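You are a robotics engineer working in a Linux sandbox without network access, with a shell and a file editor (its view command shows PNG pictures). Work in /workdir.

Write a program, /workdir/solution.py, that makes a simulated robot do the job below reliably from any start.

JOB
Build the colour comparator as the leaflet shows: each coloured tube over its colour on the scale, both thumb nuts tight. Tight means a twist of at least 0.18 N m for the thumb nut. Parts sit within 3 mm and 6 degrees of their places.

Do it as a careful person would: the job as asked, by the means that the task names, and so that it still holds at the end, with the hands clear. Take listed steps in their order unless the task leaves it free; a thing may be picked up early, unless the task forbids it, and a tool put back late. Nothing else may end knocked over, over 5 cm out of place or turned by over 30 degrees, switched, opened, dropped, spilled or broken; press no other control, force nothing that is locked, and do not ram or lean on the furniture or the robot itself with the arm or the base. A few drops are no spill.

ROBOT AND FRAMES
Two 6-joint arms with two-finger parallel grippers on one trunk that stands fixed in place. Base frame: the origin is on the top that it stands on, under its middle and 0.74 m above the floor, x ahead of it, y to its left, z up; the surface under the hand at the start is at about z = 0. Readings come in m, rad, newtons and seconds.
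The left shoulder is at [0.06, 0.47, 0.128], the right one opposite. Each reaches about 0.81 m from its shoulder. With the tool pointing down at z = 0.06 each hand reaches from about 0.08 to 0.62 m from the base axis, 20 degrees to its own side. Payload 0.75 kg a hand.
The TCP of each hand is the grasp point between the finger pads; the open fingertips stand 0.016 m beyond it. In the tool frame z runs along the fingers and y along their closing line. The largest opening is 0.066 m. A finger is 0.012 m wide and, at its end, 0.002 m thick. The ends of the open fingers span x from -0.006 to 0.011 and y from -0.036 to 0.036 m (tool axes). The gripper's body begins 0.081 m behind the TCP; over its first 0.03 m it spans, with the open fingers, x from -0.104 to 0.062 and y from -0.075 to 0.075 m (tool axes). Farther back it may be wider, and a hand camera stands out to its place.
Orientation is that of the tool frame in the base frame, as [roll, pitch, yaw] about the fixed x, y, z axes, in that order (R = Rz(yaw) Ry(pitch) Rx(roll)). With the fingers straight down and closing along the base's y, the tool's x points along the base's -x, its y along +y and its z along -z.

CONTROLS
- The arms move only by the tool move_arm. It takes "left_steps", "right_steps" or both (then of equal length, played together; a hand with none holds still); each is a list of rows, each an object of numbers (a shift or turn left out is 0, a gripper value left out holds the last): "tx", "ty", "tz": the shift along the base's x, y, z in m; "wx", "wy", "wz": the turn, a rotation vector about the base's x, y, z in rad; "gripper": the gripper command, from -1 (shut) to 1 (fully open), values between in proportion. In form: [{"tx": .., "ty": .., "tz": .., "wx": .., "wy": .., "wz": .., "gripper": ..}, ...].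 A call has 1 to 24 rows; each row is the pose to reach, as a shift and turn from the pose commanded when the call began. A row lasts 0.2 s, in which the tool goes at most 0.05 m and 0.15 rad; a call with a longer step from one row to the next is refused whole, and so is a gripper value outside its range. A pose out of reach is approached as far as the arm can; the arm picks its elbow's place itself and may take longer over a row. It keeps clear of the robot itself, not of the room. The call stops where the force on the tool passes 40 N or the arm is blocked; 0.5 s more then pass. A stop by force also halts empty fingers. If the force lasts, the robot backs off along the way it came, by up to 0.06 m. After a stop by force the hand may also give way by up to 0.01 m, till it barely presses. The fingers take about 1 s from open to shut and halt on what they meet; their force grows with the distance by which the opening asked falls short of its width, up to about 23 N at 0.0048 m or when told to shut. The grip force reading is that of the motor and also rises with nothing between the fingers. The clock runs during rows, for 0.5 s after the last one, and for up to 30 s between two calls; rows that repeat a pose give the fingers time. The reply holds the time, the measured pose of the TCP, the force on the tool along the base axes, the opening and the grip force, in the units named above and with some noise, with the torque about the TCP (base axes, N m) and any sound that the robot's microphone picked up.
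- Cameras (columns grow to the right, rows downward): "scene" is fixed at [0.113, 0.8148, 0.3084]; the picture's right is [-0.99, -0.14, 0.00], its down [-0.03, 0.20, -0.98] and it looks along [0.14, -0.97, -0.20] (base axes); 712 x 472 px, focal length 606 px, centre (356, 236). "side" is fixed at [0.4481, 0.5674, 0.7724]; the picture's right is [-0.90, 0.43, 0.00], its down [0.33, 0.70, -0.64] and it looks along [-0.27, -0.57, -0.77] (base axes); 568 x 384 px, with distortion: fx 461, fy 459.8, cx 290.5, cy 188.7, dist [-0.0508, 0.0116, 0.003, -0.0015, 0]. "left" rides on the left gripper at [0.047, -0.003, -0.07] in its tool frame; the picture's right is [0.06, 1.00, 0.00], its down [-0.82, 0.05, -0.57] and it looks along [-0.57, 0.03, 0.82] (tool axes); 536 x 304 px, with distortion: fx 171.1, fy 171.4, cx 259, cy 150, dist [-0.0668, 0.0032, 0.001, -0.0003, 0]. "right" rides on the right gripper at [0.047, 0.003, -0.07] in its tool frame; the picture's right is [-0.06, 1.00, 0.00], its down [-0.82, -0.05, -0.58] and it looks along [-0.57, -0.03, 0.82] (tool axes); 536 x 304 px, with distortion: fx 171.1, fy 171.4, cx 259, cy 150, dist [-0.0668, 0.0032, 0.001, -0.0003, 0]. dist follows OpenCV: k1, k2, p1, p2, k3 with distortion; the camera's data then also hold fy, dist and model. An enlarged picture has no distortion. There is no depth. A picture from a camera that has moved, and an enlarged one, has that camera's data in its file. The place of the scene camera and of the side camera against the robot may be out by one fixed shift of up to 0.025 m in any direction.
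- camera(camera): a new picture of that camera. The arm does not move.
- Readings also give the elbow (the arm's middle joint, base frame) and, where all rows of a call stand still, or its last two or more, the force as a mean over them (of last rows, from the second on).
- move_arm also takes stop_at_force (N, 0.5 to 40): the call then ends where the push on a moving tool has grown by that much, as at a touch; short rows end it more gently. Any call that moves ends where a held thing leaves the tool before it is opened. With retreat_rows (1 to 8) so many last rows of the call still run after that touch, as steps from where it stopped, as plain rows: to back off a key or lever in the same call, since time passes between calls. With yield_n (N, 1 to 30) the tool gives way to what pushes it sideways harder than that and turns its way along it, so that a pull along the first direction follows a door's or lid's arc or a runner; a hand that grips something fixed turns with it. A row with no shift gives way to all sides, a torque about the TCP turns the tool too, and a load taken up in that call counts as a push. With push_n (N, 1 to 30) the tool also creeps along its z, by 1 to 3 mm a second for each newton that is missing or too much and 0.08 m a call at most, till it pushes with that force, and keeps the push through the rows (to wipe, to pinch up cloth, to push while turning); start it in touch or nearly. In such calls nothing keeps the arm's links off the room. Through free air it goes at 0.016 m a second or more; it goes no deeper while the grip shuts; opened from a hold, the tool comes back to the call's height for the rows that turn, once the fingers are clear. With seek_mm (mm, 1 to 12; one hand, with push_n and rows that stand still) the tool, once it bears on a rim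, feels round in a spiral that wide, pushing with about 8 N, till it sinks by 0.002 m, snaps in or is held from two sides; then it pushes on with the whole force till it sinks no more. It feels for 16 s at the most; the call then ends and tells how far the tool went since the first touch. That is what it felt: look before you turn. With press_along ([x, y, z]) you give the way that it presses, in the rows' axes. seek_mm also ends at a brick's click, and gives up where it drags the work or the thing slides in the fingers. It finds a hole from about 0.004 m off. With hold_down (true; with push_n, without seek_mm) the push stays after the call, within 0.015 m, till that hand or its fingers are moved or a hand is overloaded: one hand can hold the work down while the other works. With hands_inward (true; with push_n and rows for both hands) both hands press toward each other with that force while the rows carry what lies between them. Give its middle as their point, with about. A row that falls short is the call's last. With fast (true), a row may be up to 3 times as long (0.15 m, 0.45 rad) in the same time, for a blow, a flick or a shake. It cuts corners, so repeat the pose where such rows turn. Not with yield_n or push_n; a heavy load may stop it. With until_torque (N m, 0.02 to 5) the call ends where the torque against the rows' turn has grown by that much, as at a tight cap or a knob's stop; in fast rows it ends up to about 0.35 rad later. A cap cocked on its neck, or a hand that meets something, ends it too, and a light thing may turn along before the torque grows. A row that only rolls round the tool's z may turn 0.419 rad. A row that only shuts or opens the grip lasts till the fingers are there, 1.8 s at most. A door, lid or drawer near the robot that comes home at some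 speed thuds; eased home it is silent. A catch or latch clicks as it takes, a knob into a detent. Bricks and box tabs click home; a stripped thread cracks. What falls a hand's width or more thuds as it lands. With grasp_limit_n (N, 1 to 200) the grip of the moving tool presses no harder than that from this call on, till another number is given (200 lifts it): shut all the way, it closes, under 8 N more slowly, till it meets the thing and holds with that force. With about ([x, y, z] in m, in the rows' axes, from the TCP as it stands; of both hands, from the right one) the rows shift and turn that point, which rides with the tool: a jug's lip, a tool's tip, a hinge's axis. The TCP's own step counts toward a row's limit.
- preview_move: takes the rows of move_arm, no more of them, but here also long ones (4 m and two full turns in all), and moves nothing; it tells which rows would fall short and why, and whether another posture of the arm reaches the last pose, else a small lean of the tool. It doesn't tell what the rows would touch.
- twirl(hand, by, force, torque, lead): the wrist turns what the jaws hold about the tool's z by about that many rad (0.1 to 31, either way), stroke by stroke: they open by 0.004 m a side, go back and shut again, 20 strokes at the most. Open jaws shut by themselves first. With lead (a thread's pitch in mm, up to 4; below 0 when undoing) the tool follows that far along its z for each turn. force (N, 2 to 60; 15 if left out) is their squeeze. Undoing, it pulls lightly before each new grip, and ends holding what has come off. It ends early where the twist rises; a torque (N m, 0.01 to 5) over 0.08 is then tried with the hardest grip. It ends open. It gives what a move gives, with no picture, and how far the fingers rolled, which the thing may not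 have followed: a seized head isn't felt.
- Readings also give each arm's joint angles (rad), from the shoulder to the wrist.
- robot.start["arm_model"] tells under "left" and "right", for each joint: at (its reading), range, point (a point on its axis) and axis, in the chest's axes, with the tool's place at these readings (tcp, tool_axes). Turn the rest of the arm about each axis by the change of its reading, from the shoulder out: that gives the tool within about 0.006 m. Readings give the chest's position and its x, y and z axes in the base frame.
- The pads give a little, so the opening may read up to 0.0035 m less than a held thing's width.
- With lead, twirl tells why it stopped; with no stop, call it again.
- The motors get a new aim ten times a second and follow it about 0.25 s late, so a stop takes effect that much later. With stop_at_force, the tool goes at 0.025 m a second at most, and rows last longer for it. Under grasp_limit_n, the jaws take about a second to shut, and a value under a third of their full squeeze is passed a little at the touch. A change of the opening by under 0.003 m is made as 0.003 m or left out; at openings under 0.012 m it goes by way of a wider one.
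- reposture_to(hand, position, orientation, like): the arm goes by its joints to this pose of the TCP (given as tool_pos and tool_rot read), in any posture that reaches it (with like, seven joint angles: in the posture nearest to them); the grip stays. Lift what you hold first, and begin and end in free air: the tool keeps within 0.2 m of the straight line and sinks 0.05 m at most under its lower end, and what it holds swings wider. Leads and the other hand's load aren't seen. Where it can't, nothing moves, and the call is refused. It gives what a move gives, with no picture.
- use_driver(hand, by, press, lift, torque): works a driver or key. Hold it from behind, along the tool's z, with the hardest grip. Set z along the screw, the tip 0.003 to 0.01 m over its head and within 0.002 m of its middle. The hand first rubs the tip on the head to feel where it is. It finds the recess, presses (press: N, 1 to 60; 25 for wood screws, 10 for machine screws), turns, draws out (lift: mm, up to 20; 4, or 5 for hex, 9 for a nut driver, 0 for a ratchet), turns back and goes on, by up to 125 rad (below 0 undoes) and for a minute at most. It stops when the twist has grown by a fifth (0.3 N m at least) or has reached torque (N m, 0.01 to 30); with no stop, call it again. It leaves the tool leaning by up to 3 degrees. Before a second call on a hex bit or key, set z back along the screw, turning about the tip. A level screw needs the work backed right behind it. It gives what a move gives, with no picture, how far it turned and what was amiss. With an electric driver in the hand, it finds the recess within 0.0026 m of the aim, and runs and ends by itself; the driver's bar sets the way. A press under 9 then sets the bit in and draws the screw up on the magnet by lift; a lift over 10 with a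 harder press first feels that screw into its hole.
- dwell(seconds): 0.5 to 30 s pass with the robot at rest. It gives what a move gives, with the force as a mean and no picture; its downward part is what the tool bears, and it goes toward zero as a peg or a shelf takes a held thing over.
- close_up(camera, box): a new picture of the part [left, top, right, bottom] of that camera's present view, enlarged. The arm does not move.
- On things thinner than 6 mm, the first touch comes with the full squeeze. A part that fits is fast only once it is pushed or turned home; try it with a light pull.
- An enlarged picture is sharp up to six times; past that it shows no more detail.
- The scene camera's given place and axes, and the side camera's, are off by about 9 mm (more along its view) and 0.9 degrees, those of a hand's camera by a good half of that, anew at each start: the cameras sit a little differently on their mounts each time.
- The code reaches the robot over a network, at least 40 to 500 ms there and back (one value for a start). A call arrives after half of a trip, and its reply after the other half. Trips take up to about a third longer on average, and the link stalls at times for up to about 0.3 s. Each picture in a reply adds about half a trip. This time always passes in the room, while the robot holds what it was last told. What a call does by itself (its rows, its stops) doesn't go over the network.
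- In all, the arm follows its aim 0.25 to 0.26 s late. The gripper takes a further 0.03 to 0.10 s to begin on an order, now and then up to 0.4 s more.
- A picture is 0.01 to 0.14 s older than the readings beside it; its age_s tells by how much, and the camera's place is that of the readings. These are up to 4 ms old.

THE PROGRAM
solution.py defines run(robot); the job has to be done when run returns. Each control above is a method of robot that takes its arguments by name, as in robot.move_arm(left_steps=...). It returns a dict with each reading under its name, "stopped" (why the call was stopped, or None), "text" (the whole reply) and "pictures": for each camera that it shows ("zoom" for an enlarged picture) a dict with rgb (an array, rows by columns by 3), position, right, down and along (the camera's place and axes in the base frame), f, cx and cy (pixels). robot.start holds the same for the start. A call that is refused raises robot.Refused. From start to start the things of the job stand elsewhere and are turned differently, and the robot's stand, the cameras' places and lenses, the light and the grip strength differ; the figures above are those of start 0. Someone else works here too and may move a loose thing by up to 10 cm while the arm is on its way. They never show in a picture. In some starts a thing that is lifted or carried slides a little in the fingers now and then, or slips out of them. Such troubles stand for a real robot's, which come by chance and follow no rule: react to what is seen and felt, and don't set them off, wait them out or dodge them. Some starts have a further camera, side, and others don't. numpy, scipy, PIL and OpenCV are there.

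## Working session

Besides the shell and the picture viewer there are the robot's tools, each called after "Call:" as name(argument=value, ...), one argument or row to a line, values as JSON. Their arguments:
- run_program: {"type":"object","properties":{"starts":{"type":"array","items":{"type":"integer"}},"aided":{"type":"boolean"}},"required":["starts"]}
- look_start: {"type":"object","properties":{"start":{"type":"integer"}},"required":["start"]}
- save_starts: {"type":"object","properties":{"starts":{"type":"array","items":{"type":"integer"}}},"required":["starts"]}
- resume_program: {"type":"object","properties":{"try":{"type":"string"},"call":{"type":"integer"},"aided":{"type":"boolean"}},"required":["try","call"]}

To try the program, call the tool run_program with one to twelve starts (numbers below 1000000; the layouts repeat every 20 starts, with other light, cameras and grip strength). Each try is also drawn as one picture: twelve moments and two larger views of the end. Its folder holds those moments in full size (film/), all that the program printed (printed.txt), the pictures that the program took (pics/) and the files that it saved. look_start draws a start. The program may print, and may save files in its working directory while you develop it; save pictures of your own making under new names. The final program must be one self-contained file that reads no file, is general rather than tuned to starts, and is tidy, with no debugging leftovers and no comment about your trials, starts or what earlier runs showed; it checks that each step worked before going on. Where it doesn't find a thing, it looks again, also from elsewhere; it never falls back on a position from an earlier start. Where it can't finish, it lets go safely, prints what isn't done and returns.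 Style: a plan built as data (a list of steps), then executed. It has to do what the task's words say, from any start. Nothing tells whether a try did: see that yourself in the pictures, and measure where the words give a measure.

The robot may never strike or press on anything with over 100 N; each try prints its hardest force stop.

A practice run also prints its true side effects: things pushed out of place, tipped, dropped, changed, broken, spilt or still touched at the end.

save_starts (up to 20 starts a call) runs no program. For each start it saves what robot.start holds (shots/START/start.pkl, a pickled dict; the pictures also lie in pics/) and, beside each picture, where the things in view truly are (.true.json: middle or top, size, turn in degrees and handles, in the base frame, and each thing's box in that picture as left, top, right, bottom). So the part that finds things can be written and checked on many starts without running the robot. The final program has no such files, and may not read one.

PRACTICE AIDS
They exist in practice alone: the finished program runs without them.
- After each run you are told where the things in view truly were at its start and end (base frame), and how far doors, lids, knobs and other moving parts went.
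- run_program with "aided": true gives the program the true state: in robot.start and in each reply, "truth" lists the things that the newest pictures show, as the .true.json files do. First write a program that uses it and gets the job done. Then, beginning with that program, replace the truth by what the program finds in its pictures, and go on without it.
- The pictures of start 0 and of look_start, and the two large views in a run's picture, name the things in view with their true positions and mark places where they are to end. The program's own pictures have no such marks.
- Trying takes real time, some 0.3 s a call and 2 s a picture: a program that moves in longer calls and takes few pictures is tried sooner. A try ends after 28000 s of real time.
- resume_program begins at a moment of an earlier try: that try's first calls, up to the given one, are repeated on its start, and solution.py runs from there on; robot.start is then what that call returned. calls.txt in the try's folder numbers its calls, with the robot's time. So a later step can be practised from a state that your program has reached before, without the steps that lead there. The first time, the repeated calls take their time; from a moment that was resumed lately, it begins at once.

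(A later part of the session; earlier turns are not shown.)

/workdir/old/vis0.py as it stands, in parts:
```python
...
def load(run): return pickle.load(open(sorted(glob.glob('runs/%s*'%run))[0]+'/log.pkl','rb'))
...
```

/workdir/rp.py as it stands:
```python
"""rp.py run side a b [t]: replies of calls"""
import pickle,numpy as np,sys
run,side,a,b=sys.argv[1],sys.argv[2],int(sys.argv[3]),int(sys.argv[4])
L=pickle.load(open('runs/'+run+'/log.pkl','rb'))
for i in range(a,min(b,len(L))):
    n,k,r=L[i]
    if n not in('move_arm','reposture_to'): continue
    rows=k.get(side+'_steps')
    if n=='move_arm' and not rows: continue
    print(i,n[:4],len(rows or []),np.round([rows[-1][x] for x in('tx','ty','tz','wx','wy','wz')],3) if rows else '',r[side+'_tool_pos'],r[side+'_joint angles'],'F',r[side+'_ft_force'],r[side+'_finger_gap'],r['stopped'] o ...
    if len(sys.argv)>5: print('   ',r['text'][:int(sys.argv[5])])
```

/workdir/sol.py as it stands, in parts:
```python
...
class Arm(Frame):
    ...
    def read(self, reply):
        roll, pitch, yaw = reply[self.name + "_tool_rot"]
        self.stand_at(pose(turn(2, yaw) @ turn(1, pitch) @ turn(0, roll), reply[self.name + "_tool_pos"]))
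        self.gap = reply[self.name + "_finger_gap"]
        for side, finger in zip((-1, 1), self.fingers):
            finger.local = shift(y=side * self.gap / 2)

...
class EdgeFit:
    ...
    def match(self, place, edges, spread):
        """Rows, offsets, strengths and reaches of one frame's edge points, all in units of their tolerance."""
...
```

Call:
run_program(
  starts=[44,45,48,50,40,41],
  aided=true,
)

```text
start 44: the program ran to its end; ended at 1690 s after 1144 calls; force stops 0; side effects: none; picture: runs/021_start44/film.png
truly, at the start (base frame, m): comparator block middle [0.222, -0.105, 0.057], turned -81.0 degrees; red standard tube middle [0.356, 0.183, 0.04], turned -104.0 degrees; orange standard tube middle [0.309, 0.245, 0.04], turned -104.0 degrees; yellow standard tube middle [0.414, 0.169, 0.04], turned -104.0 degrees; green standard tube middle [0.286, 0.148, 0.04], turned -104.0 degrees; teal standard tube middle [0.344, 0.134, 0.04], turned -104.0 degrees; blue standard tube middle [0.298, 0.197, 0.04], turned -104.0 degrees; purple standard tube middle [0.368, 0.231, 0.04], turned -104.0 degrees; long sample cell middle [0.426, 0.217, 0.064], turned -104.0 degrees; long sample cell middle [0.402, 0.12, 0.064], turned -104.0 degrees; milky screen middle [0.38, -0.343, 0.029], turned 180.0 degrees; top bar middle [0.38, -0.295, 0.018], turned 180.0 degrees; thumb nut middle [0.385, -0.221, 0.008], turned -113.0 degrees; thumb nut middle [0.16, -0.342, 0.008], turned -84.0 degrees; tube block middle [0.356, 0.183, 0.014], turned -104.0 degrees; parts rest middle [0.38, -0.318, 0.01], turned 180.0 degrees
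truly, at the end (base frame, m): comparator block middle [0.22, -0.104, 0.057], turned -82.0 degrees; red standard tube middle [0.204, 0.003, 0.057], turned 21.0 degrees; orange standard tube middle [0.207, -0.021, 0.057], turned 22.0 degrees; yellow standard tube middle [0.21, -0.045, 0.057], turned -68.0 degrees; green standard tube middle [0.213, -0.069, 0.057], turned 157.0 degrees; teal standard tube middle [0.217, -0.093, 0.057], turned -141.0 degrees; blue standard tube middle [0.22, -0.116, 0.057], turned 113.0 degrees; purple standard tube middle [0.223, -0.14, 0.057], turned 155.0 degrees; long sample cell middle [0.231, -0.203, 0.081], turned 129.0 degrees; long sample cell middle [0.227, -0.172, 0.081], turned -38.0 degrees; milky screen middle [0.232, -0.103, 0.047], turned -82.0 degrees; top bar middle [0.218, -0.105, 0.097], turned -83.0 degrees; thumb nut middle [0.2, 0.028, 0.109], turned -143.0 degrees; thumb nut middle [0.236, -0.237, 0.109], turned 7.0 degrees; parts rest middle [0.38, -0.318, 0.01], turned -180.0 degrees; tube block middle [0.356, 0.183, 0.014], turned -104.0 degrees
trouble: the right arm did not get through: stopped in row 5 (right hand): the held thing left the tool; the commanded pose is now the measured one
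trouble: the thumb nut is not seen where it should be
The colour comparator is built.
calls 1144 cpu 73

start 45: the program ran to its end; ended at 1051 s after 985 calls; force stops 0; side effects: none; picture: runs/021_start45/film.png
truly, at the start (base frame, m): comparator block middle [0.323, 0.108, 0.057], turned -127.0 degrees; red standard tube middle [0.367, 0.375, 0.04], turned -84.0 degrees; orange standard tube middle [0.302, 0.418, 0.04], turned -84.0 degrees; yellow standard tube middle [0.427, 0.382, 0.04], turned -84.0 degrees; green standard tube middle [0.313, 0.319, 0.04], turned -84.0 degrees; teal standard tube middle [0.373, 0.325, 0.04], turned -84.0 degrees; blue standard tube middle [0.308, 0.368, 0.04], turned -84.0 degrees; purple standard tube middle [0.362, 0.425, 0.04], turned -84.0 degrees; long sample cell middle [0.421, 0.432, 0.064], turned -84.0 degrees; long sample cell middle [0.432, 0.332, 0.064], turned -84.0 degrees; milky screen middle [0.341, -0.205, 0.029], turned -180.0 degrees; top bar middle [0.341, -0.157, 0.018], turned -180.0 degrees; thumb nut middle [0.414, -0.364, 0.008], turned 14.0 degrees; thumb nut middle [0.426, -0.075, 0.008], turned 170.0 degrees; tube block middle [0.367, 0.375, 0.014], turned -84.0 degrees; parts rest middle [0.341, -0.18, 0.01], turned -180.0 degrees
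truly, at the end (base frame, m): comparator block middle [0.318, 0.112, 0.057], turned -127.0 degrees; red standard tube middle [0.382, 0.2, 0.057], turned -141.0 degrees; orange standard tube middle [0.367, 0.181, 0.057], turned 8.0 degrees; yellow standard tube middle [0.353, 0.161, 0.057], turned 39.0 degrees; green standard tube middle [0.338, 0.142, 0.057], turned -7.0 degrees; teal standard tube middle [0.324, 0.122, 0.057], turned 158.0 degrees; blue standard tube middle [0.309, 0.103, 0.057], turned -157.0 degrees; purple standard tube middle [0.295, 0.084, 0.057], turned 157.0 degrees; long sample cell middle [0.275, 0.058, 0.081], turned -142.0 degrees; long sample cell middle [0.257, 0.034, 0.081], turned 173.0 degrees; milky screen middle [0.329, 0.105, 0.047], turned 53.0 degrees; top bar middle [0.317, 0.113, 0.097], turned -127.0 degrees; thumb nut middle [0.236, 0.006, 0.109], turned 41.0 degrees; thumb nut middle [0.397, 0.22, 0.109], turned -173.0 degrees; tube block middle [0.367, 0.375, 0.014], turned -83.0 degrees; parts rest middle [0.341, -0.181, 0.01], turned -179.0 degrees
The colour comparator is built.
calls 985 cpu 56

start 48: the program ran to its end; ended at 1152 s after 900 calls; force stops 0; side effects: none; picture: runs/021_start48/film.png
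truly, at the start (base frame, m): comparator block middle [0.33, -0.034, 0.057], turned -30.0 degrees; red standard tube middle [0.244, 0.284, 0.04], turned -113.0 degrees; orange standard tube middle [0.208, 0.354, 0.04], turned -113.0 degrees; yellow standard tube middle [0.299, 0.261, 0.04], turned -113.0 degrees; green standard tube middle [0.169, 0.262, 0.04], turned -113.0 degrees; teal standard tube middle [0.224, 0.238, 0.04], turned -113.0 degrees; blue standard tube middle [0.189, 0.308, 0.04], turned -113.0 degrees; purple standard tube middle [0.263, 0.33, 0.04], turned -113.0 degrees; long sample cell middle [0.319, 0.307, 0.064], turned -113.0 degrees; long sample cell middle [0.279, 0.215, 0.064], turned -113.0 degrees; milky screen middle [0.335, -0.319, 0.029], turned -171.0 degrees; top bar middle [0.328, -0.272, 0.018], turned -171.0 degrees; thumb nut middle [0.203, -0.422, 0.008], turned 16.0 degrees; thumb nut middle [0.449, -0.406, 0.008], turned 88.0 degrees; tube block middle [0.244, 0.284, 0.014], turned -113.0 degrees; parts rest middle [0.331, -0.294, 0.01], turned -171.0 degrees
truly, at the end (base frame, m): comparator block middle [0.329, -0.035, 0.057], turned -33.0 degrees; red standard tube middle [0.238, 0.022, 0.057], turned 146.0 degrees; orange standard tube middle [0.258, 0.009, 0.057], turned -80.0 degrees; yellow standard tube middle [0.278, -0.004, 0.057], turned -63.0 degrees; green standard tube middle [0.298, -0.017, 0.057], turned 145.0 degrees; teal standard tube middle [0.318, -0.03, 0.057], turned -108.0 degrees; blue standard tube middle [0.339, -0.044, 0.057], turned -107.0 degrees; purple standard tube middle [0.358, -0.057, 0.057], turned -138.0 degrees; long sample cell middle [0.385, -0.074, 0.081], turned -51.0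 degrees; long sample cell middle [0.412, -0.091, 0.081], turned -48.0 degrees; milky screen middle [0.337, -0.025, 0.047], turned -33.0 degrees; top bar middle [0.328, -0.037, 0.097], turned -33.0 degrees; thumb nut middle [0.441, -0.11, 0.109], turned 37.0 degrees; thumb nut middle [0.216, 0.037, 0.109], turned 71.0 degrees; tube block middle [0.244, 0.284, 0.014], turned -113.0 degrees; parts rest middle [0.331, -0.294, 0.01], turned -171.0 degrees
The colour comparator is built.
calls 900 cpu 55

start 50: the program ran to its end; ended at 1270 s after 950 calls; force stops 0; side effects: none; picture: runs/021_start50/film.png
truly, at the start (base frame, m): comparator block middle [0.218, 0.058, 0.057], turned 132.0 degrees; red standard tube middle [0.347, 0.357, 0.04], turned -90.0 degrees; orange standard tube middle [0.287, 0.407, 0.04], turned -90.0 degrees; yellow standard tube middle [0.407, 0.358, 0.04], turned -90.0 degrees; green standard tube middle [0.288, 0.307, 0.04], turned -90.0 degrees; teal standard tube middle [0.348, 0.307, 0.04], turned -90.0 degrees; blue standard tube middle [0.287, 0.357, 0.04], turned -90.0 degrees; purple standard tube middle [0.347, 0.407, 0.04], turned -90.0 degrees; long sample cell middle [0.407, 0.408, 0.064], turned -90.0 degrees; long sample cell middle [0.408, 0.308, 0.064], turned -90.0 degrees; milky screen middle [0.325, -0.196, 0.029], turned 164.0 degrees; top bar middle [0.339, -0.15, 0.018], turned 164.0 degrees; thumb nut middle [0.158, -0.37, 0.008], turned -41.0 degrees; thumb nut middle [0.325, -0.28, 0.008], turned -66.0 degrees; tube block middle [0.347, 0.357, 0.014], turned -90.0 degrees; sample bottle middle [0.698, -0.43, 0.068], turned -105.0 degrees
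truly, at the end (base frame, m): comparator block middle [0.218, 0.056, 0.057], turned 131.0 degrees; red standard tube middle [0.29, -0.024, 0.057], turned 101.0 degrees; orange standard tube middle [0.274, -0.007, 0.057], turned -109.0 degrees; yellow standard tube middle [0.259, 0.012, 0.057], turned -94.0 degrees; green standard tube middle [0.243, 0.03, 0.057], turned 131.0 degrees; teal standard tube middle [0.228, 0.048, 0.057], turned -154.0 degrees; blue standard tube middle [0.211, 0.066, 0.057], turned -154.0 degrees; purple standard tube middle [0.196, 0.085, 0.057], turned -155.0 degrees; long sample cell middle [0.174, 0.11, 0.081], turned -155.0 degrees; long sample cell middle [0.155, 0.132, 0.081], turned -109.0 degrees; milky screen middle [0.208, 0.049, 0.047], turned -49.0 degrees; top bar middle [0.22, 0.058, 0.097], turned 131.0 degrees; thumb nut middle [0.132, 0.159, 0.109], turned 146.0 degrees; thumb nut middle [0.307, -0.044, 0.109], turned -49.0 degrees; tube block middle [0.347, 0.357, 0.014], turned -90.0 degrees; parts rest middle [0.332, -0.172, 0.01], turned 164.0 degrees
trouble: the right arm did not get through: out of reach
trouble: the right arm did not get through: out of reach
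trouble: the right arm did not get through: out of reach
trouble: the right arm did not get through: out of reach
trouble: the right arm did not get through: out of reach
trouble: the right arm did not get through: out of reach
The colour comparator is built.
calls 950 cpu 57

start 40: the program ran to its end; ended at 1181 s after 984 calls; force stops 0; side effects: none; picture: runs/021_start40/film.png
truly, at the start (base frame, m): comparator block middle [0.275, -0.053, 0.057], turned -99.0 degrees; red standard tube middle [0.232, 0.264, 0.04], turned -60.0 degrees; orange standard tube middle [0.155, 0.277, 0.04], turned -60.0 degrees; yellow standard tube middle [0.284, 0.294, 0.04], turned -60.0 degrees; green standard tube middle [0.205, 0.191, 0.04], turned -60.0 degrees; teal standard tube middle [0.257, 0.221, 0.04], turned -60.0 degrees; blue standard tube middle [0.18, 0.234, 0.04], turned -60.0 degrees; purple standard tube middle [0.207, 0.307, 0.04], turned -60.0 degrees; long sample cell middle [0.259, 0.337, 0.064], turned -60.0 degrees; long sample cell middle [0.309, 0.251, 0.064], turned -60.0 degrees; milky screen middle [0.331, -0.308, 0.029], turned 179.0 degrees; top bar middle [0.331, -0.26, 0.018], turned 179.0 degrees; thumb nut middle [0.219, -0.402, 0.008], turned 1.0 degrees; thumb nut middle [0.404, -0.057, 0.008], turned 106.0 degrees; tube block middle [0.232, 0.264, 0.014], turned -60.0 degrees; parts rest middle [0.331, -0.283, 0.01], turned 179.0 degrees
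truly, at the end (base frame, m): comparator block middle [0.272, -0.051, 0.057], turned -99.0 degrees; red standard tube middle [0.287, 0.056, 0.057], turned 22.0 degrees; orange standard tube middle [0.284, 0.032, 0.057], turned 51.0 degrees; green standard tube middle [0.276, -0.016, 0.057], turned 36.0 degrees; teal standard tube middle [0.272, -0.039, 0.057], turned -159.0 degrees; blue standard tube middle [0.269, -0.063, 0.057], turned -84.0 degrees; purple standard tube middle [0.265, -0.087, 0.057], turned -143.0 degrees; long sample cell middle [0.26, -0.119, 0.081], turned -101.0 degrees; long sample cell middle [0.255, -0.149, 0.081], turned 141.0 degrees; milky screen middle [0.285, -0.053, 0.047], turned -99.0 degrees; top bar middle [0.27, -0.051, 0.097], turned -99.0 degrees; thumb nut middle [0.249, -0.183, 0.109], turned -6.0 degrees; thumb nut middle [0.291, 0.082, 0.109], turned 67.0 degrees; parts rest middle [0.331, -0.283, 0.01], turned 179.0 degrees; tube block middle [0.232, 0.264, 0.014], turned -60.0 degrees
The colour comparator is built.
calls 984 cpu 61

start 41: the program ran to its end; ended at 1275 s after 949 calls; force stops 0; side effects: none; picture: runs/021_start41/film.png
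truly, at the start (base frame, m): comparator block middle [0.306, -0.033, 0.057], turned -59.0 degrees; red standard tube middle [0.293, 0.246, 0.04], turned -103.0 degrees; orange standard tube middle [0.245, 0.308, 0.04], turned -103.0 degrees; yellow standard tube middle [0.351, 0.233, 0.04], turned -103.0 degrees; green standard tube middle [0.223, 0.21, 0.04], turned -103.0 degrees; teal standard tube middle [0.282, 0.197, 0.04], turned -103.0 degrees; blue standard tube middle [0.234, 0.259, 0.04], turned -103.0 degrees; purple standard tube middle [0.304, 0.295, 0.04], turned -103.0 degrees; long sample cell middle [0.362, 0.281, 0.064], turned -103.0 degrees; long sample cell middle [0.34, 0.184, 0.064], turned -103.0 degrees; milky screen middle [0.364, -0.331, 0.029], turned 177.0 degrees; top bar middle [0.366, -0.283, 0.018], turned 177.0 degrees; thumb nut middle [0.327, -0.388, 0.008], turned -12.0 degrees; thumb nut middle [0.516, -0.426, 0.008], turned 24.0 degrees; tube block middle [0.293, 0.246, 0.014], turned -103.0 degrees; parts rest middle [0.365, -0.305, 0.01], turned 177.0 degrees
truly, at the end (base frame, m): comparator block middle [0.315, -0.044, 0.057], turned -61.0 degrees; red standard tube middle [0.262, 0.049, 0.057], turned 43.0 degrees; orange standard tube middle [0.273, 0.029, 0.057], turned 44.0 degrees; yellow standard tube middle [0.284, 0.008, 0.057], turned 135.0 degrees; green standard tube middle [0.296, -0.013, 0.057], turned -108.0 degrees; teal standard tube middle [0.308, -0.034, 0.057], turned -8.0 degrees; blue standard tube middle [0.32, -0.055, 0.057], turned -106.0 degrees; purple standard tube middle [0.331, -0.076, 0.057], turned -105.0 degrees; long sample cell middle [0.346, -0.106, 0.081], turned -31.0 degrees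; long sample cell middle [0.361, -0.131, 0.081], turned -67.0 degrees; milky screen middle [0.326, -0.036, 0.047], turned -61.0 degrees; top bar middle [0.313, -0.044, 0.097], turned -61.0 degrees; thumb nut middle [0.378, -0.162, 0.109], turned -43.0 degrees; thumb nut middle [0.249, 0.073, 0.109], turned 86.0 degrees; parts rest middle [0.365, -0.305, 0.01], turned 177.0 degrees; tube block middle [0.293, 0.246, 0.014], turned -103.0 degrees
trouble: the thumb nut is not seen where it should be
The colour comparator is built.
calls 949 cpu 61
```

```bash
cd /workdir && for r in runs/021_*; do echo $r JAM $(grep -c JAM $r/notes.txt) notseated $(grep -c 'not seated' $r/notes.txt); grep -E 'JAM|TROUBLE|not seated' -B0 $r/notes.txt | cut -c1-150 | head -14; done; cat nt.sh
```

```text
runs/021_start40 JAM 4 notseated 0
[816] JAM
--
[895] JAM
--
[919] JAM
--
[943] JAM
runs/021_start41 JAM 2 notseated 0
[751] TROUBLE the thumb nut is not seen where it should be
--
[906] JAM
--
[920] JAM
runs/021_start44 JAM 7 notseated 0
[261] JAM
--
[285] JAM
--
[301] JAM
--
[325] JAM
--
[496] JAM
--
[761] TROUBLE the right arm did not get through: stopped in row 5 (right hand): the held thing left the tool; the commanded pose is now the measured o
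--
[769] TROUBLE the thumb nut is not seen where it should be
--
runs/021_start45 JAM 0 notseated 1
[432] not seated [0. 0. 0. 0. 0. 0.]
runs/021_start48 JAM 0 notseated 0
runs/021_start50 JAM 0 notseated 1
[617] TROUBLE the right arm did not get through: out of reach
--
[623] TROUBLE the right arm did not get through: out of reach
--
[629] TROUBLE the right arm did not get through: out of reach
--
[635] TROUBLE the right arm did not get through: out of reach
--
[641] TROUBLE the right arm did not get through: out of reach
--
[647] TROUBLE the right arm did not get through: out of reach
--
[944] not seated [0. 0. 0. 0. 0. 0.]
#!/bin/bash
# nt.sh run from-pattern to-pattern: compact notes
sed -n "/$2/,/$3/p" runs/$1/notes.txt | sed -E 's/ +/ /g; s/\[ /[/g; s/ \]/]/g; s/-0\.( |\])/0\1/g; s/ 0\.( |\])/ 0\1/g' | cut -c1-${4:-170}
```

View /workdir/runs/021_start40/film.png

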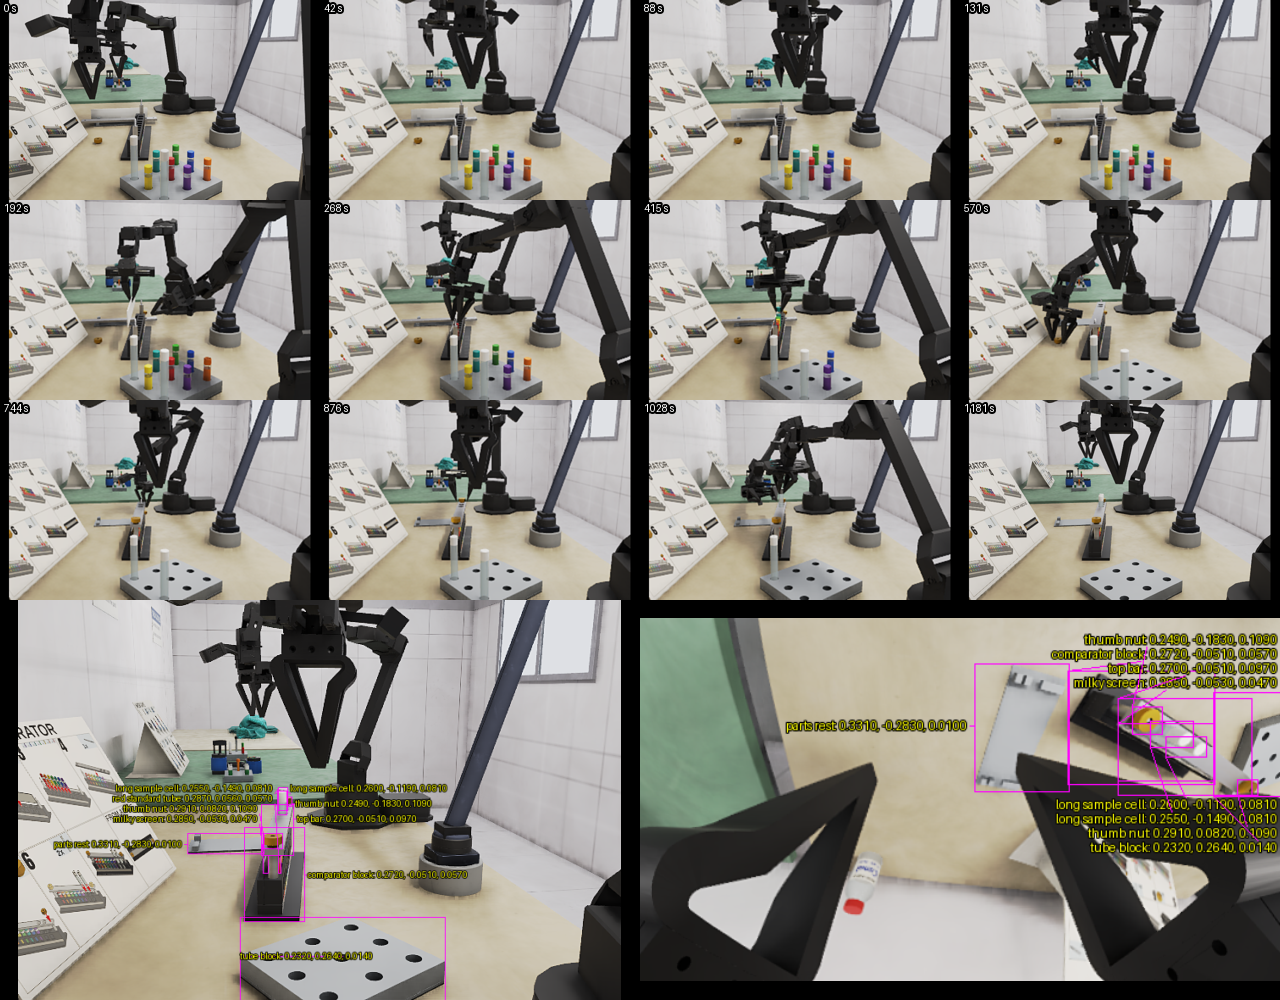

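```bash
cd /workdir && ./nt.sh 021_start40 'STEP put a long cell in at TEST' 'STEP take' 140 | grep -v ' fit ' | head -90; cat > tr.py <<'EOF'
"""tr.py RUN a b names...: truth of things (in the true block frame, mm) at picture calls a..b"""
import sys,pickle,numpy as np
L=pickle.load(open('runs/%s/log.pkl'%sys.argv[1],'rb')); a,b=map(int,sys.argv[2:4]); names=sys.argv[4:]
blk=None; last=None
for i,(n,k,r) in enumerate(L):
    T=r.get('truth') or []
    for t in T:
        if t['name']=='comparator block': blk=t
    if a<=i<=b and r.get('pictures') and blk:
        y=np.radians(blk['yaw']); R=np.array([[np.cos(y),np.sin(y),0],[-np.sin(y),np.cos(y),0],[0,0,1]])
        s='blk %s %.1f'%(np.round(np.array(blk['centre'][:2])*1e3,1),blk['yaw'])
        for t in T:
            if any(w in t['name'] for w in names):
                p=R@(np.array(t['centre'])-(*blk['centre'][:2],0))*1e3
                if np.abs(p[:2]).max()<160 and abs(p[1])<60: s+=' | %s %s'%(t['name'].split()[0],np.round(p,1))+(' tilt %s'%t['tilt'] if 'tilt' in t else '')
        if s!=last: print(i,k.get('camera'),s)
        last=s
EOF
python3 tr.py 021_start40 300 420 yellow | tail -2; python3 - <<'EOF'
import pickle
L=pickle.load(open('/workdir/runs/021_start40/log.pkl','rb'))
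print([t for t in L[810][2].get('truth',[]) if 'cell' in t['name']])
EOF
```

```text
[769] STEP put a long cell in at TEST
[769] == long_cell left strain 1.4 tilt 30 at [-2.27 0 118.36]
[779] grasp err [1.02 0.09 0.48 0.03 0.16 -0.16]
[784] in hand [-1.47 0.15 -1.09 0.65 -0.84 -0.21] gap 14.5
[784] short 0 strain 0.5
[785] own view -1.0950289078560966
[801] miss (0, 0, 84, 0) [-0.56 0.14 -2.07] lean 0.3 sd 0.31
[808] miss (0, 0, 69, 0) [-1.4 0.09 -2.05] lean 0.3 sd 0.69
[815] miss (0, 0, 24, 0) [0.66 -0.1 8.46] lean 0.1 sd 0.36
[815] miss (0, 0, 84, 0) [0.66 -0.1 -51.54] lean 0.1 sd 0.36
[816] JAM
[824] miss (0, 0, 84, 0) [-0.73 0.71 -2.17] lean 0.9 sd 0.32
[831] miss (0, 0, 69, 0) [-1.72 -0.33 -0.94] lean 0.1 sd 0.7
[838] miss (0, 0, 24, 0) [0.22 -0.8 0.08] lean 0.2 sd 1.07
[847] seated [-0.44 -0.19 -0.99 -0.06 0.03 0]
[847] STEP put a long cell in at BLANK
[847] == long_cell left strain 3.0 tilt 45 at [-4.24 0 117.68]
[856] grasp err [-0.13 0.84 -0.54 -0.22 0.04 -0.02]
[861] in hand [-1.42 0.08 0.33 0.11 -0.55 -0.06] gap 14.5
[861] short 0 strain 0.9
[863] own view -1.791759469228055
[879] miss (0, 0, 84, 0) [-1.5 0.3 -1.7] lean 0.5 sd 0.83
[887] miss (0, 0, 84, 0) [0.21 -0.53 -0.99] lean 0.2 sd 0.79
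[894] miss (0, 0, 69, 0) [2.65 0.42 10.54] lean 1.0 sd 0.78
[894] miss (0, 0, 84, 0) [2.65 0.42 -4.46] lean 1.0 sd 0.78
[895] JAM
[903] miss (0, 0, 84, 0) [0.05 1.83 -2.07] lean 0.4 sd 0.77
[911] miss (0, 0, 84, 0) [0.51 -1.1 0.19] lean 0.5 sd 0.74
[918] miss (0, 0, 69, 0) [-0.21 0.59 9.13] lean 0.4 sd 0.73
[918] miss (0, 0, 84, 0) [-0.21 0.59 -5.87] lean 0.4 sd 0.73
[919] JAM
[927] miss (0, 0, 84, 0) [-1.53 -0.63 5.4] lean 0.3 sd 0.74
[935] miss (0, 0, 84, 0) [0.36 0.28 -1.63] lean 0.1 sd 0.73
[942] miss (0, 0, 69, 0) [0.37 0.38 8.92] lean 0.4 sd 0.74
[942] miss (0, 0, 84, 0) [0.37 0.38 -6.08] lean 0.4 sd 0.74
[943] JAM
[960] miss (0, 0, 84, 0) [0.21 0.15 0.51] lean 0.3 sd 0.42
[967] miss (0, 0, 69, 0) [0.42 0.6 5.08] lean 0.5 sd 0.53
[974] miss (0, 0, 24, 0) [-0.31 0.41 -1.24] lean 0.2 sd 0.7
[982] seated [-0.16 0.22 -1.06 -0.33 -0.33 0]
[982] STEP take the hands clear
300 left blk [275. -53.] -99.0 | yellow [-60.5  -1.5  57. ] tilt 0
[{'name': 'long sample cell', 'centre': [0.26, -0.12, 0.114], 'size': [0.016, 0.016, 0.118], 'yaw': -99.0, 'tilt': 1, 'foot_top_z': [0.055, 0.173]}, {'name': 'long sample cell', 'centre': [0.309, 0.251, 0.064], 'size': [0.016, 0.016, 0.118], 'yaw': -60.0, 'tilt': 0, 'foot_top_z': [0.005, 0.123]}]
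```

```bash
cd /workdir && cat > js.py <<'EOF'
"""js.py runs...: per sink attempt: kind, own view, sd at gate, miss, jam"""
import sys,re,numpy as np
rows=[]
for r in sys.argv[1:]:
    name=None; gate=None; first=True
    L=open(r+'/notes.txt').read().split('\n')
    for i,l in enumerate(L):
        w=l.split()
        if len(w)<2: continue
        if w[1]=='==': name=w[2]; tilt=w[7]
        if w[1]=='own': own=w[3]
        if w[1]=='miss':
            st=re.search(r'\((.*?)\)',l).group(1); z=float(st.split(',')[2]); v=np.array(re.search(r'\) \[(.*?)\]',l).group(1).split(),float); sd=w[-1]
            kind='tube' if 'tube' in name else name
            g={'tube':38,'screen':38,'top_bar':25,'thumb_nut':11,'long_cell':84}[kind]
            if z==g and not 'JAM' in L[i+1]: gate=(kind,tilt,own,sd,v,w[0])
        if w[1] in('JAM','seated') and gate:
            rows.append((r[5:],*gate,w[1])); gate=None
for k in('screen','tube','top_bar','thumb_nut','long_cell'):
    R=[x for x in rows if x[1]==k]
    print(k,len(R),'ok sd',np.sort([float(x[4]) for x in R if x[-1]=='seated']))
    for x in R:
        if x[-1]=='JAM': print('   JAM',x[0],x[6],'tilt',x[2],'own %.1f'%float(x[3]),'sd',x[4],x[5])
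EOF
python3 js.py runs/021_*
```

```text
screen 6 ok sd [0.18 0.18 0.19 0.32 0.43 0.51]
tube 47 ok sd [0.16 0.21 0.21 0.21 0.21 0.21 0.22 0.22 0.22 0.22 0.22 0.22 0.22 0.22
 0.22 0.23 0.23 0.23 0.23 0.23 0.23 0.24 0.25 0.25 0.25 0.25 0.25 0.25
 0.25 0.26 0.26 0.28 0.3  0.31 0.32 0.32 0.35 0.4  0.43 0.45 0.45 0.61]
   JAM 021_start44 [256] tilt 0 own 0.7 sd 0.23 [-0.34  0.49 -2.08]
   JAM 021_start44 [277] tilt 0 own 0.7 sd 0.17 [ 0.5   0.51 -0.17]
   JAM 021_start44 [293] tilt 0 own 0.7 sd 0.17 [ 1.01  0.42 -0.72]
   JAM 021_start44 [317] tilt 0 own 0.7 sd 0.16 [0.33 1.13 1.55]
   JAM 021_start44 [491] tilt 30 own -0.2 sd 0.5 [-0.39  0.78  1.53]
top_bar 6 ok sd [0.23 0.23 0.25 0.27 0.28 0.34]
thumb_nut 12 ok sd [0.22 0.22 0.24 0.24 0.26 0.26 0.27 0.28 0.28 0.29 0.29 0.3 ]
long_cell 20 ok sd [0.22 0.24 0.27 0.28 0.29 0.31 0.32 0.34 0.36 0.42 0.46 0.75]
   JAM 021_start40 [801] tilt 30 own -1.1 sd 0.31 [-0.56  0.14 -2.07]
   JAM 021_start40 [887] tilt 45 own -1.8 sd 0.79 [ 0.21 -0.53 -0.99]
   JAM 021_start40 [911] tilt 45 own -1.8 sd 0.74 [ 0.51 -1.1   0.19]
   JAM 021_start40 [935] tilt 45 own -1.8 sd 0.73 [ 0.36  0.28 -1.63]
   JAM 021_start41 [899] tilt 45 own -1.2 sd 1.05 [-0.75 -0.05  0.05]
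   JAM 021_start41 [913] tilt 45 own -1.2 sd 1.07 [0.94 0.71 0.31]
   JAM 021_start44 [1075] tilt 55 own -1.8 sd 0.78 [0.83 0.38 2.34]
   JAM 021_start44 [1095] tilt 55 own -1.8 sd 0.82 [-0.29  0.61 -2.27]
```

```bash
cd /workdir && python3 tr.py 021_start41 0 2000 nothing | awk '{print $1,$4,$5,$6,$7}' | uniq -f1 | tr '\n' ';' | fold -w 220; echo; grep STEP runs/021_start41/notes.txt | cut -c1-50 | tr '\n' ';' | fold -w 220
```

```text
0 [306. -33.] -59.0 ;558 [306. -32.] -59.0 ;564 [306. -31.] -59.0 ;587 [305. -31.] -59.0 ;674 [305. -32.] -59.0 ;706 [305. -33.] -59.0 ;750 [319. -43.] -60.0 ;758 [315. -44.] -61.0 ;
[0] STEP look the bench over;[24] STEP find the leaflet;[24] STEP find the comparator block;[27] STEP calibrate the left arm;[41] STEP calibrate the right arm;[52] STEP place the leaflet more exactly;[52] STEP find each 
tube rack;[56] STEP find each parts rest;[60] STEP find each thumb nut;[66] STEP tell the tubes apart;[70] STEP read the colour scale;[74] STEP stand the screen in its slot;[149] STEP put the red tube over its colour;[18
8] STEP put the orange tube over its colour;[232] STEP put the yellow tube over its colour;[270] STEP put the green tube over its colour;[307] STEP put the teal tube over its colour;[344] STEP put the blue tube over its 
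colour;[382] STEP put the purple tube over its colour;[424] STEP lay the top bar on the posts;[485] STEP set a thumb nut on the left stud;[530] STEP screw the left thumb nut tight;[604] STEP set a thumb nut on the right 
stud;[648] STEP screw the right thumb nut tight;[729] STEP make sure that the left nut has stayed ;[801] STEP put a long cell in at TEST;[862] STEP put a long cell in at BLANK;[947] STEP take the hands clear;
```

```bash
cd /workdir && ./nt.sh 021_start41 'STEP make sure' 'STEP put a long' 170; python3 rp.py 021_start41 right 729 752 60; python3 rp.py 021_start41 left 729 752 60; grep -h twists runs/021_*/notes.txt | cut -c1-200
```

```text
[729] STEP make sure that the left nut has stayed tight
[729] tighten left roll -2.8 2.8
[736] fit 220 0.0s comparator block 0.98/0.98/41 d[-1.1 -1.1 -0.8 0 0.1 0.2] | thumb nut 0.94/0.93/142 d[-0.8 -1.4 -0.7 -0.1 0.2 0.2]
[736] centre [1.34 -2.8 14.47]
[740] fit 221 0.0s comparator block 0.95/0.95/42 d[0 -0.2 0.1 0 0 0] | thumb nut 0.96/0.95/142 d[0 -0.1 0 0 0 0]
[740] centre [0.42 -1.42 -2.25]
[744] fit 222 0.0s comparator block 0.95/0.96/43 d[0 0 0 0 0 0] | thumb nut 0.96/0.94/142 d[-0.1 0 0. 0 0 0]
[744] centre [0.12 -1.3 -2.38]
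[746] stroke turned 2.4 height -1.6 -0.01 stopped in row 9 (
[751] fit 223 0.2s comparator block 0.17/0.11/166 d[-1.3 0.1 0.4 0 0 0.2] | thumb nut 0.18/0.13/166 d[-1.3 -0.4 0.7 0 0.1 0.2]
[751] fit 224 0.1s thumb nut 0.18/0.13/166 d[-1.3 -0.3 0.6 0 0.1 0]
[751] fit 225 0.4s comparator block 0.46/0.15/177 d[2.2 1.3 -1.2 0.1 0.1 -1.5] | thumb nut 0.23/0.15/98 d[3.7 -0.8 -6.5 0.5 2.6 -1.4]
[751] fit 226 0.2s comparator block 0.47/0.13/173 d[2.3 1. -0.7 0.1 0.1 -1.6]
[751] TROUBLE the thumb nut is not seen where it should be
[759] fit 227 0.4s comparator block 0.90/0.65/358 d[15.6 3.1 0 -0.1 -0.1 -1.6] | top bar 0.95/0.85/397 d[15.1 2.7 -1.1 -2.6 0.1 -1.5] | screen 0.81/0.68/266 d[16.6 -0.5 1
[759] confirm comparator block [0.89]
[759] fit 228 0.8s comparator block 0.93/0.64/328 d[15.7 3.1 -0.1 -0.2 -0.1 -1.6] | top bar 0.95/0.86/397 d[15.1 2.7 -1. -2.6 0.1 -1.5] | screen 0.96/0.64/228 d[16.4 3. 0
[759] tighten left roll -2.8 2.8
[766] fit 229 0.0s comparator block 1.00/1.00/17 d[-0.1 -0.7 -0.1 0 0 0.] | thumb nut 0.94/0.95/140 d[-0.3 -1.1 -0.7 -0.7 0.5 0]
[766] centre [1.49 0.51 14.86]
[770] fit 230 0.0s comparator block 1.00/1.00/16 d[0. 0 0. 0 0 0] | thumb nut 0.94/0.93/140 d[0.1 0.1 0.2 0.1 -0.1 0]
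[770] centre [1.03 0.78 -0.25]
[772] stroke turned 1.0 height -2.0 -0.08 stopped in row 3 (
[777] fit 231 0.0s comparator block 0.90/0.90/63 d[-0.8 0.2 -1. 0.2 0.1 -0.2] | thumb nut 0.94/0.94/152 d[-0.5 0.7 0.2 0.2 -0.1 -0.2]
[777] centre [-0.96 -1.45 -0.43]
[781] fit 232 0.0s comparator block 0.93/0.93/59 d[-0.2 -0.3 -0.2 0.1 0 0] | thumb nut 0.96/0.95/164 d[-0.1 0 0 0 -0.1 -0.1]
[781] centre [1.1 1.51 0.09]
[785] fit 233 0.0s comparator block 0.92/0.92/60 d[0.1 -0.3 -0.1 0 0. 0] | thumb nut 0.91/0.90/164 d[0.1 -0.2 0 0. -0.1 0]
[785] centre [1.05 0.54 -0.38]
[795] twists [-0.11 -0.02 -0.02 0.07 0.13 0.23 0.21 0.29 0.3] friction 0.06
[801] fit 234 0.0s comparator block 0.90/0.88/94 d[-0.4 0 -0.2 0 0 -0.1] | thumb nut 0.93/0.87/166 d[-0.3 0.2 -0.4 0 0. -0.1]
[801] seated [-0.21 0.18 -1.22 -0.42 0.35 0.01]
[801] STEP put a long cell in at TEST
730 move 24 [-0.08  -0.261  0.119  0.064 -0.017 -3.08 ] [0.2968, -0.4088, 0.2672] [0.267, -0.372, 0.0, 1.817, -0.016, 1.696, -0.099] F [5.5, 1.2, 2.8] 0.0382 
    t: 1007.0
left_tool_pos: [0.2992, 0.4051, 0.2752]
left_tool_
731 move 2 [-0.006 -0.006  0.004  0.001 -0.001 -0.106] [0.291, -0.4145, 0.2705] [0.25, -0.386, 0.0, 1.817, -0.016, 1.717, -0.009] F [3.4, 1.5, 0.5] 0.0382 
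    t: 1008.1
left_tool_pos: [0.2992, 0.4051, 0.2752]
left_tool_
748 repo 0  [0.2899, -0.4152, 0.2706] [0.248, -0.389, 0.0, 1.82, -0.017, 1.721, -0.009] F [0.7, 0.1, 1.2] 0.0382 
    t: 1032.1
left_tool_pos: [0.2276, 0.0723, 0.1224]
left_tool_
732 move 2 [0. 0. 0. 0. 0. 0.] [0.2992, 0.4049, 0.2752] [0.265, -0.398, 0.0, 1.812, 0.002, 1.663, 0.054] F [-0.2, -1.1, -0.9] 0.038 
    t: 1009.7
left_tool_pos: [0.2992, 0.4049, 0.2752]
left_tool_
733 move 21 [-0.068 -0.339 -0.133 -0.132  0.119  1.9  ] [0.2308, 0.0701, 0.1393] [1.166, 0.246, 0.0, 1.546, 0.002, 1.292, 2.862] F [-1.8, 5.3, -0.2] 0.038 
    t: 1014.7
left_tool_pos: [0.2308, 0.0701, 0.1393]
left_tool_
734 move 1 [ 0.     0.     0.     0.002 -0.004 -0.061] [0.2308, 0.0698, 0.1392] [1.168, 0.246, 0.0, 1.546, 0.002, 1.292, 2.805] F [-2.1, 5.4, 0.6] 0.038 
    t: 1015.7
left_tool_pos: [0.2308, 0.0698, 0.1392]
left_tool_
737 move 6 [-0.002  0.005 -0.02   0.018  0.008  0.   ] [0.2298, 0.0714, 0.1228] [1.168, 0.26, 0.0, 1.581, 0.002, 1.253, 2.805] F [-0.2, 0.5, 2.2] 0.038 
    t: 1018.5
left_tool_pos: [0.2298, 0.0714, 0.1228]
left_tool_
738 move 2 [ 0.001 -0.003  0.005 -0.014 -0.006  0.004] [0.2298, 0.071, 0.1225] [1.168, 0.262, 0.0, 1.581, 0.002, 1.251, 2.806] F [-0.6, 3.1, -0.7] 0.038 
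    t: 1019.6
left_tool_pos: [0.2298, 0.071, 0.1225]
left_tool_r
741 move 2 [-0.002  0.004  0.004 -0.001 -0.    -0.   ] [0.2297, 0.0712, 0.1224] [1.168, 0.262, 0.0, 1.581, 0.002, 1.251, 2.806] F [3.7, -8.3, -0.6] 0.038 
    t: 1021.6
left_tool_pos: [0.2297, 0.0712, 0.1224]
left_tool_
742 move 2 [ 0.002 -0.004 -0.004  0.     0.    -0.   ] [0.2295, 0.0712, 0.1224] [1.168, 0.26, 0.0, 1.581, 0.002, 1.251, 2.806] F [-1.7, 4.0, -1.4] 0.038 
    t: 1022.8
left_tool_pos: [0.2295, 0.0712, 0.1224]
left_tool_
745 move 2 [0. 0. 0. 0. 0. 0.] [0.2296, 0.0702, 0.123] [1.169, 0.262, 0.0, 1.58, 0.002, 1.25, 2.81] F [-3.1, 6.5, 0.3] 0.0255 
    t: 1025.5
left_tool_pos: [0.2296, 0.0702, 0.123]
left_tool_r
746 move 19 [ 0.     0.     0.    -0.017  0.044  0.676] [0.2276, 0.0732, 0.1224] [1.171, 0.262, 0.0, 1.58, 0.002, 1.269, 0.375] F [-0.9, 2.9, -0.9] 0.0 stopped in row 9 (left hand): the held thing left the tool; the commanded pose is now the measured one
    t: 1029.6
left_tool_pos: [0.2276, 0.0732, 0.1224]
left_tool_
747 move 2 [0. 0. 0. 0. 0. 0.] [0.2276, 0.0722, 0.1224] [1.171, 0.262, 0.0, 1.58, 0.002, 1.264, 0.375] F [2.0, -2.8, 0.2] 0.038 
    t: 1031.2
left_tool_pos: [0.2276, 0.0722, 0.1224]
left_tool_
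748 repo 0  [0.2276, 0.0723, 0.1224] [1.171, 0.262, 0.0, 1.58, 0.002, 1.264, 0.375] F [-0.3, 1.8, -1.0] 0.038 
    t: 1032.1
left_tool_pos: [0.2276, 0.0723, 0.1224]
left_tool_
749 move 5 [ 0.     0.     0.    -0.042  0.112  1.978] [0.2168, 0.0631, 0.1259] [1.197, 0.26, 0.0, 1.571, 0.014, 1.253, 2.32] F [-0.1, -11.3, 2.9] 0.039 
    t: 1033.9
left_tool_pos: [0.2168, 0.0631, 0.1259]
left_tool_
[589] twists [0.05 0.1  0.2  0.17 0.25 0.25 0.27] friction 0.03
[714] twists [0.08 0.16 0.23 0.31] friction 0.01
[763] twists [-0.05 -0.01  0.06  0.08  0.13  0.21  0.23  0.29] friction 0.06
[598] twists [0.16 0.22 0.23 0.26 0.28] friction 0.05
[723] twists [0.21 0.2  0.26 0.3 ] friction 0.01
[795] twists [-0.11 -0.02 -0.02  0.07  0.13  0.23  0.21  0.29  0.3 ] friction 0.06
[740] twists [0.21 0.21 0.25 0.29] friction 0.03
[920] twists [0.18 0.22 0.3 ] friction 0.045
[965] twists [-0.19 -0.02  0.09  0.14  0.23  0.3 ] friction 0.06
[665] twists [ 0.2   0.17  0.17  0.25  0.15  0.14  0.1   0.07  0.07  0.07  0.02  0.01 -0.11 -0.09 -0.09  0.    0.08  0.14  0.24  0.25  0.28] friction 0.035
[817] twists [ 0.1   0.07 -0.04 -0.03 -0.03 -0.07  0.01  0.01  0.09  0.16  0.2   0.24  0.24  0.21  0.27  0.32] friction 0.015
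[858] twists [ 0.19  0.12  0.13  0.14  0.07  0.07  0.01 -0.01 -0.02 -0.03 -0.07 -0.22 -0.11 -0.05  0.06  0.17  0.25  0.3 ] friction 0.06
[597] twists [0.06 0.13 0.2  0.18 0.23 0.23 0.24 0.29] friction 0.04
[738] twists [ 0.22  0.24  0.24  0.22  0.17  0.17  0.12 -0.04 -0.   -0.04 -0.   -0.03  0.01  0.07  0.14  0.15  0.2   0.22  0.27  0.3 ] friction 0.015
[773] twists [0.19 0.26 0.31] friction 0.06
[607] twists [0.2  0.19 0.23 0.28] friction 0.03
[793] twists [ 0.2   0.17  0.22  0.22  0.22  0.18  0.17  0.16  0.16  0.09  0.06 -0.07 -0.07 -0.08 -0.02 -0.01  0.04  0.08  0.11  0.22  0.22  0.33] friction 0.02
[825] twists [0.12 0.24 0.31] friction 0.06
```

```bash
cd /workdir && cat > ny.py <<'EOF'
"""ny.py runs: yaw of nuts on the block relative to it, with z, over the nut steps"""
import sys,pickle,re,numpy as np
for run in sys.argv[1:]:
    L=pickle.load(open(run+'/log.pkl','rb')); N=open(run+'/notes.txt').read().split('\n')
    marks={int(re.match(r'\[(\d+)',l).group(1)):l.split('] ',1)[1] for l in N if re.search('STEP (screw|make|put a long cell in at T|take)|twists',l)}
    blk=None; cur={}; out=run[9:]+': '
    for i,(n,k,r) in enumerate(L):
        T=r.get('truth') or []
        if r.get('pictures'):
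            for t in T:
                if t['name']=='comparator block': blk=t
            for t in T:
                if t['name']=='thumb nut' and t['centre'][2]>0.1:
                    y=np.radians(blk['yaw']); s=np.sign(np.dot(np.subtract(t['centre'][:2],blk['centre'][:2]),(np.cos(y),np.sin(y))))
                    cur['L' if s<0 else 'R']='%d'%((t['yaw']-blk['yaw']+180)%360-180)
        if i in marks: out+=' %s %s |'%(' '.join(a+b for a,b in sorted(cur.items())),marks[i].replace('STEP ','')[:6].upper())
    print(out)
EOF
python3 ny.py runs/021_*
```

```text
start40:  L-126 SCREW  | L173 TWISTS | L168 R126 SCREW  | L168 R94 TWISTS | L168 R93 MAKE S | L167 R93 TWISTS | L166 R93 PUT A  | L166 R93 TAKE T |
start41:  L158 SCREW  | L154 TWISTS | L149 R83 SCREW  | L149 R22 TWISTS | L149 R17 MAKE S | L149 R18 TWISTS | L147 R18 PUT A  | L147 R18 TAKE T |
start44:  L1 SCREW  | L-55 TWISTS | L-59 R97 SCREW  | L-59 R93 TWISTS | L-60 R89 MAKE S | L-60 R89 TWISTS | L-61 R89 PUT A  | L-61 R89 TAKE T |
start45:  L-33 SCREW  | L-39 TWISTS | L-44 R-165 SCREW  | L-44 R173 TWISTS | L-44 R168 MAKE S | L-44 R168 TWISTS | L-46 R168 PUT A  | L-46 R168 TAKE T |
start48:  L171 SCREW  | L113 TWISTS | L106 R79 SCREW  | L106 R73 TWISTS | L107 R71 MAKE S | L106 R70 TWISTS | L104 R70 PUT A  | L104 R70 TAKE T |
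start50:  L-171 SCREW  | L-172 TWISTS | L-177 R23 SCREW  | L-177 R22 TWISTS | L-177 R15 MAKE S | L-177 R15 TWISTS | L-180 R15 PUT A  | L-180 R15 TAKE T |
```

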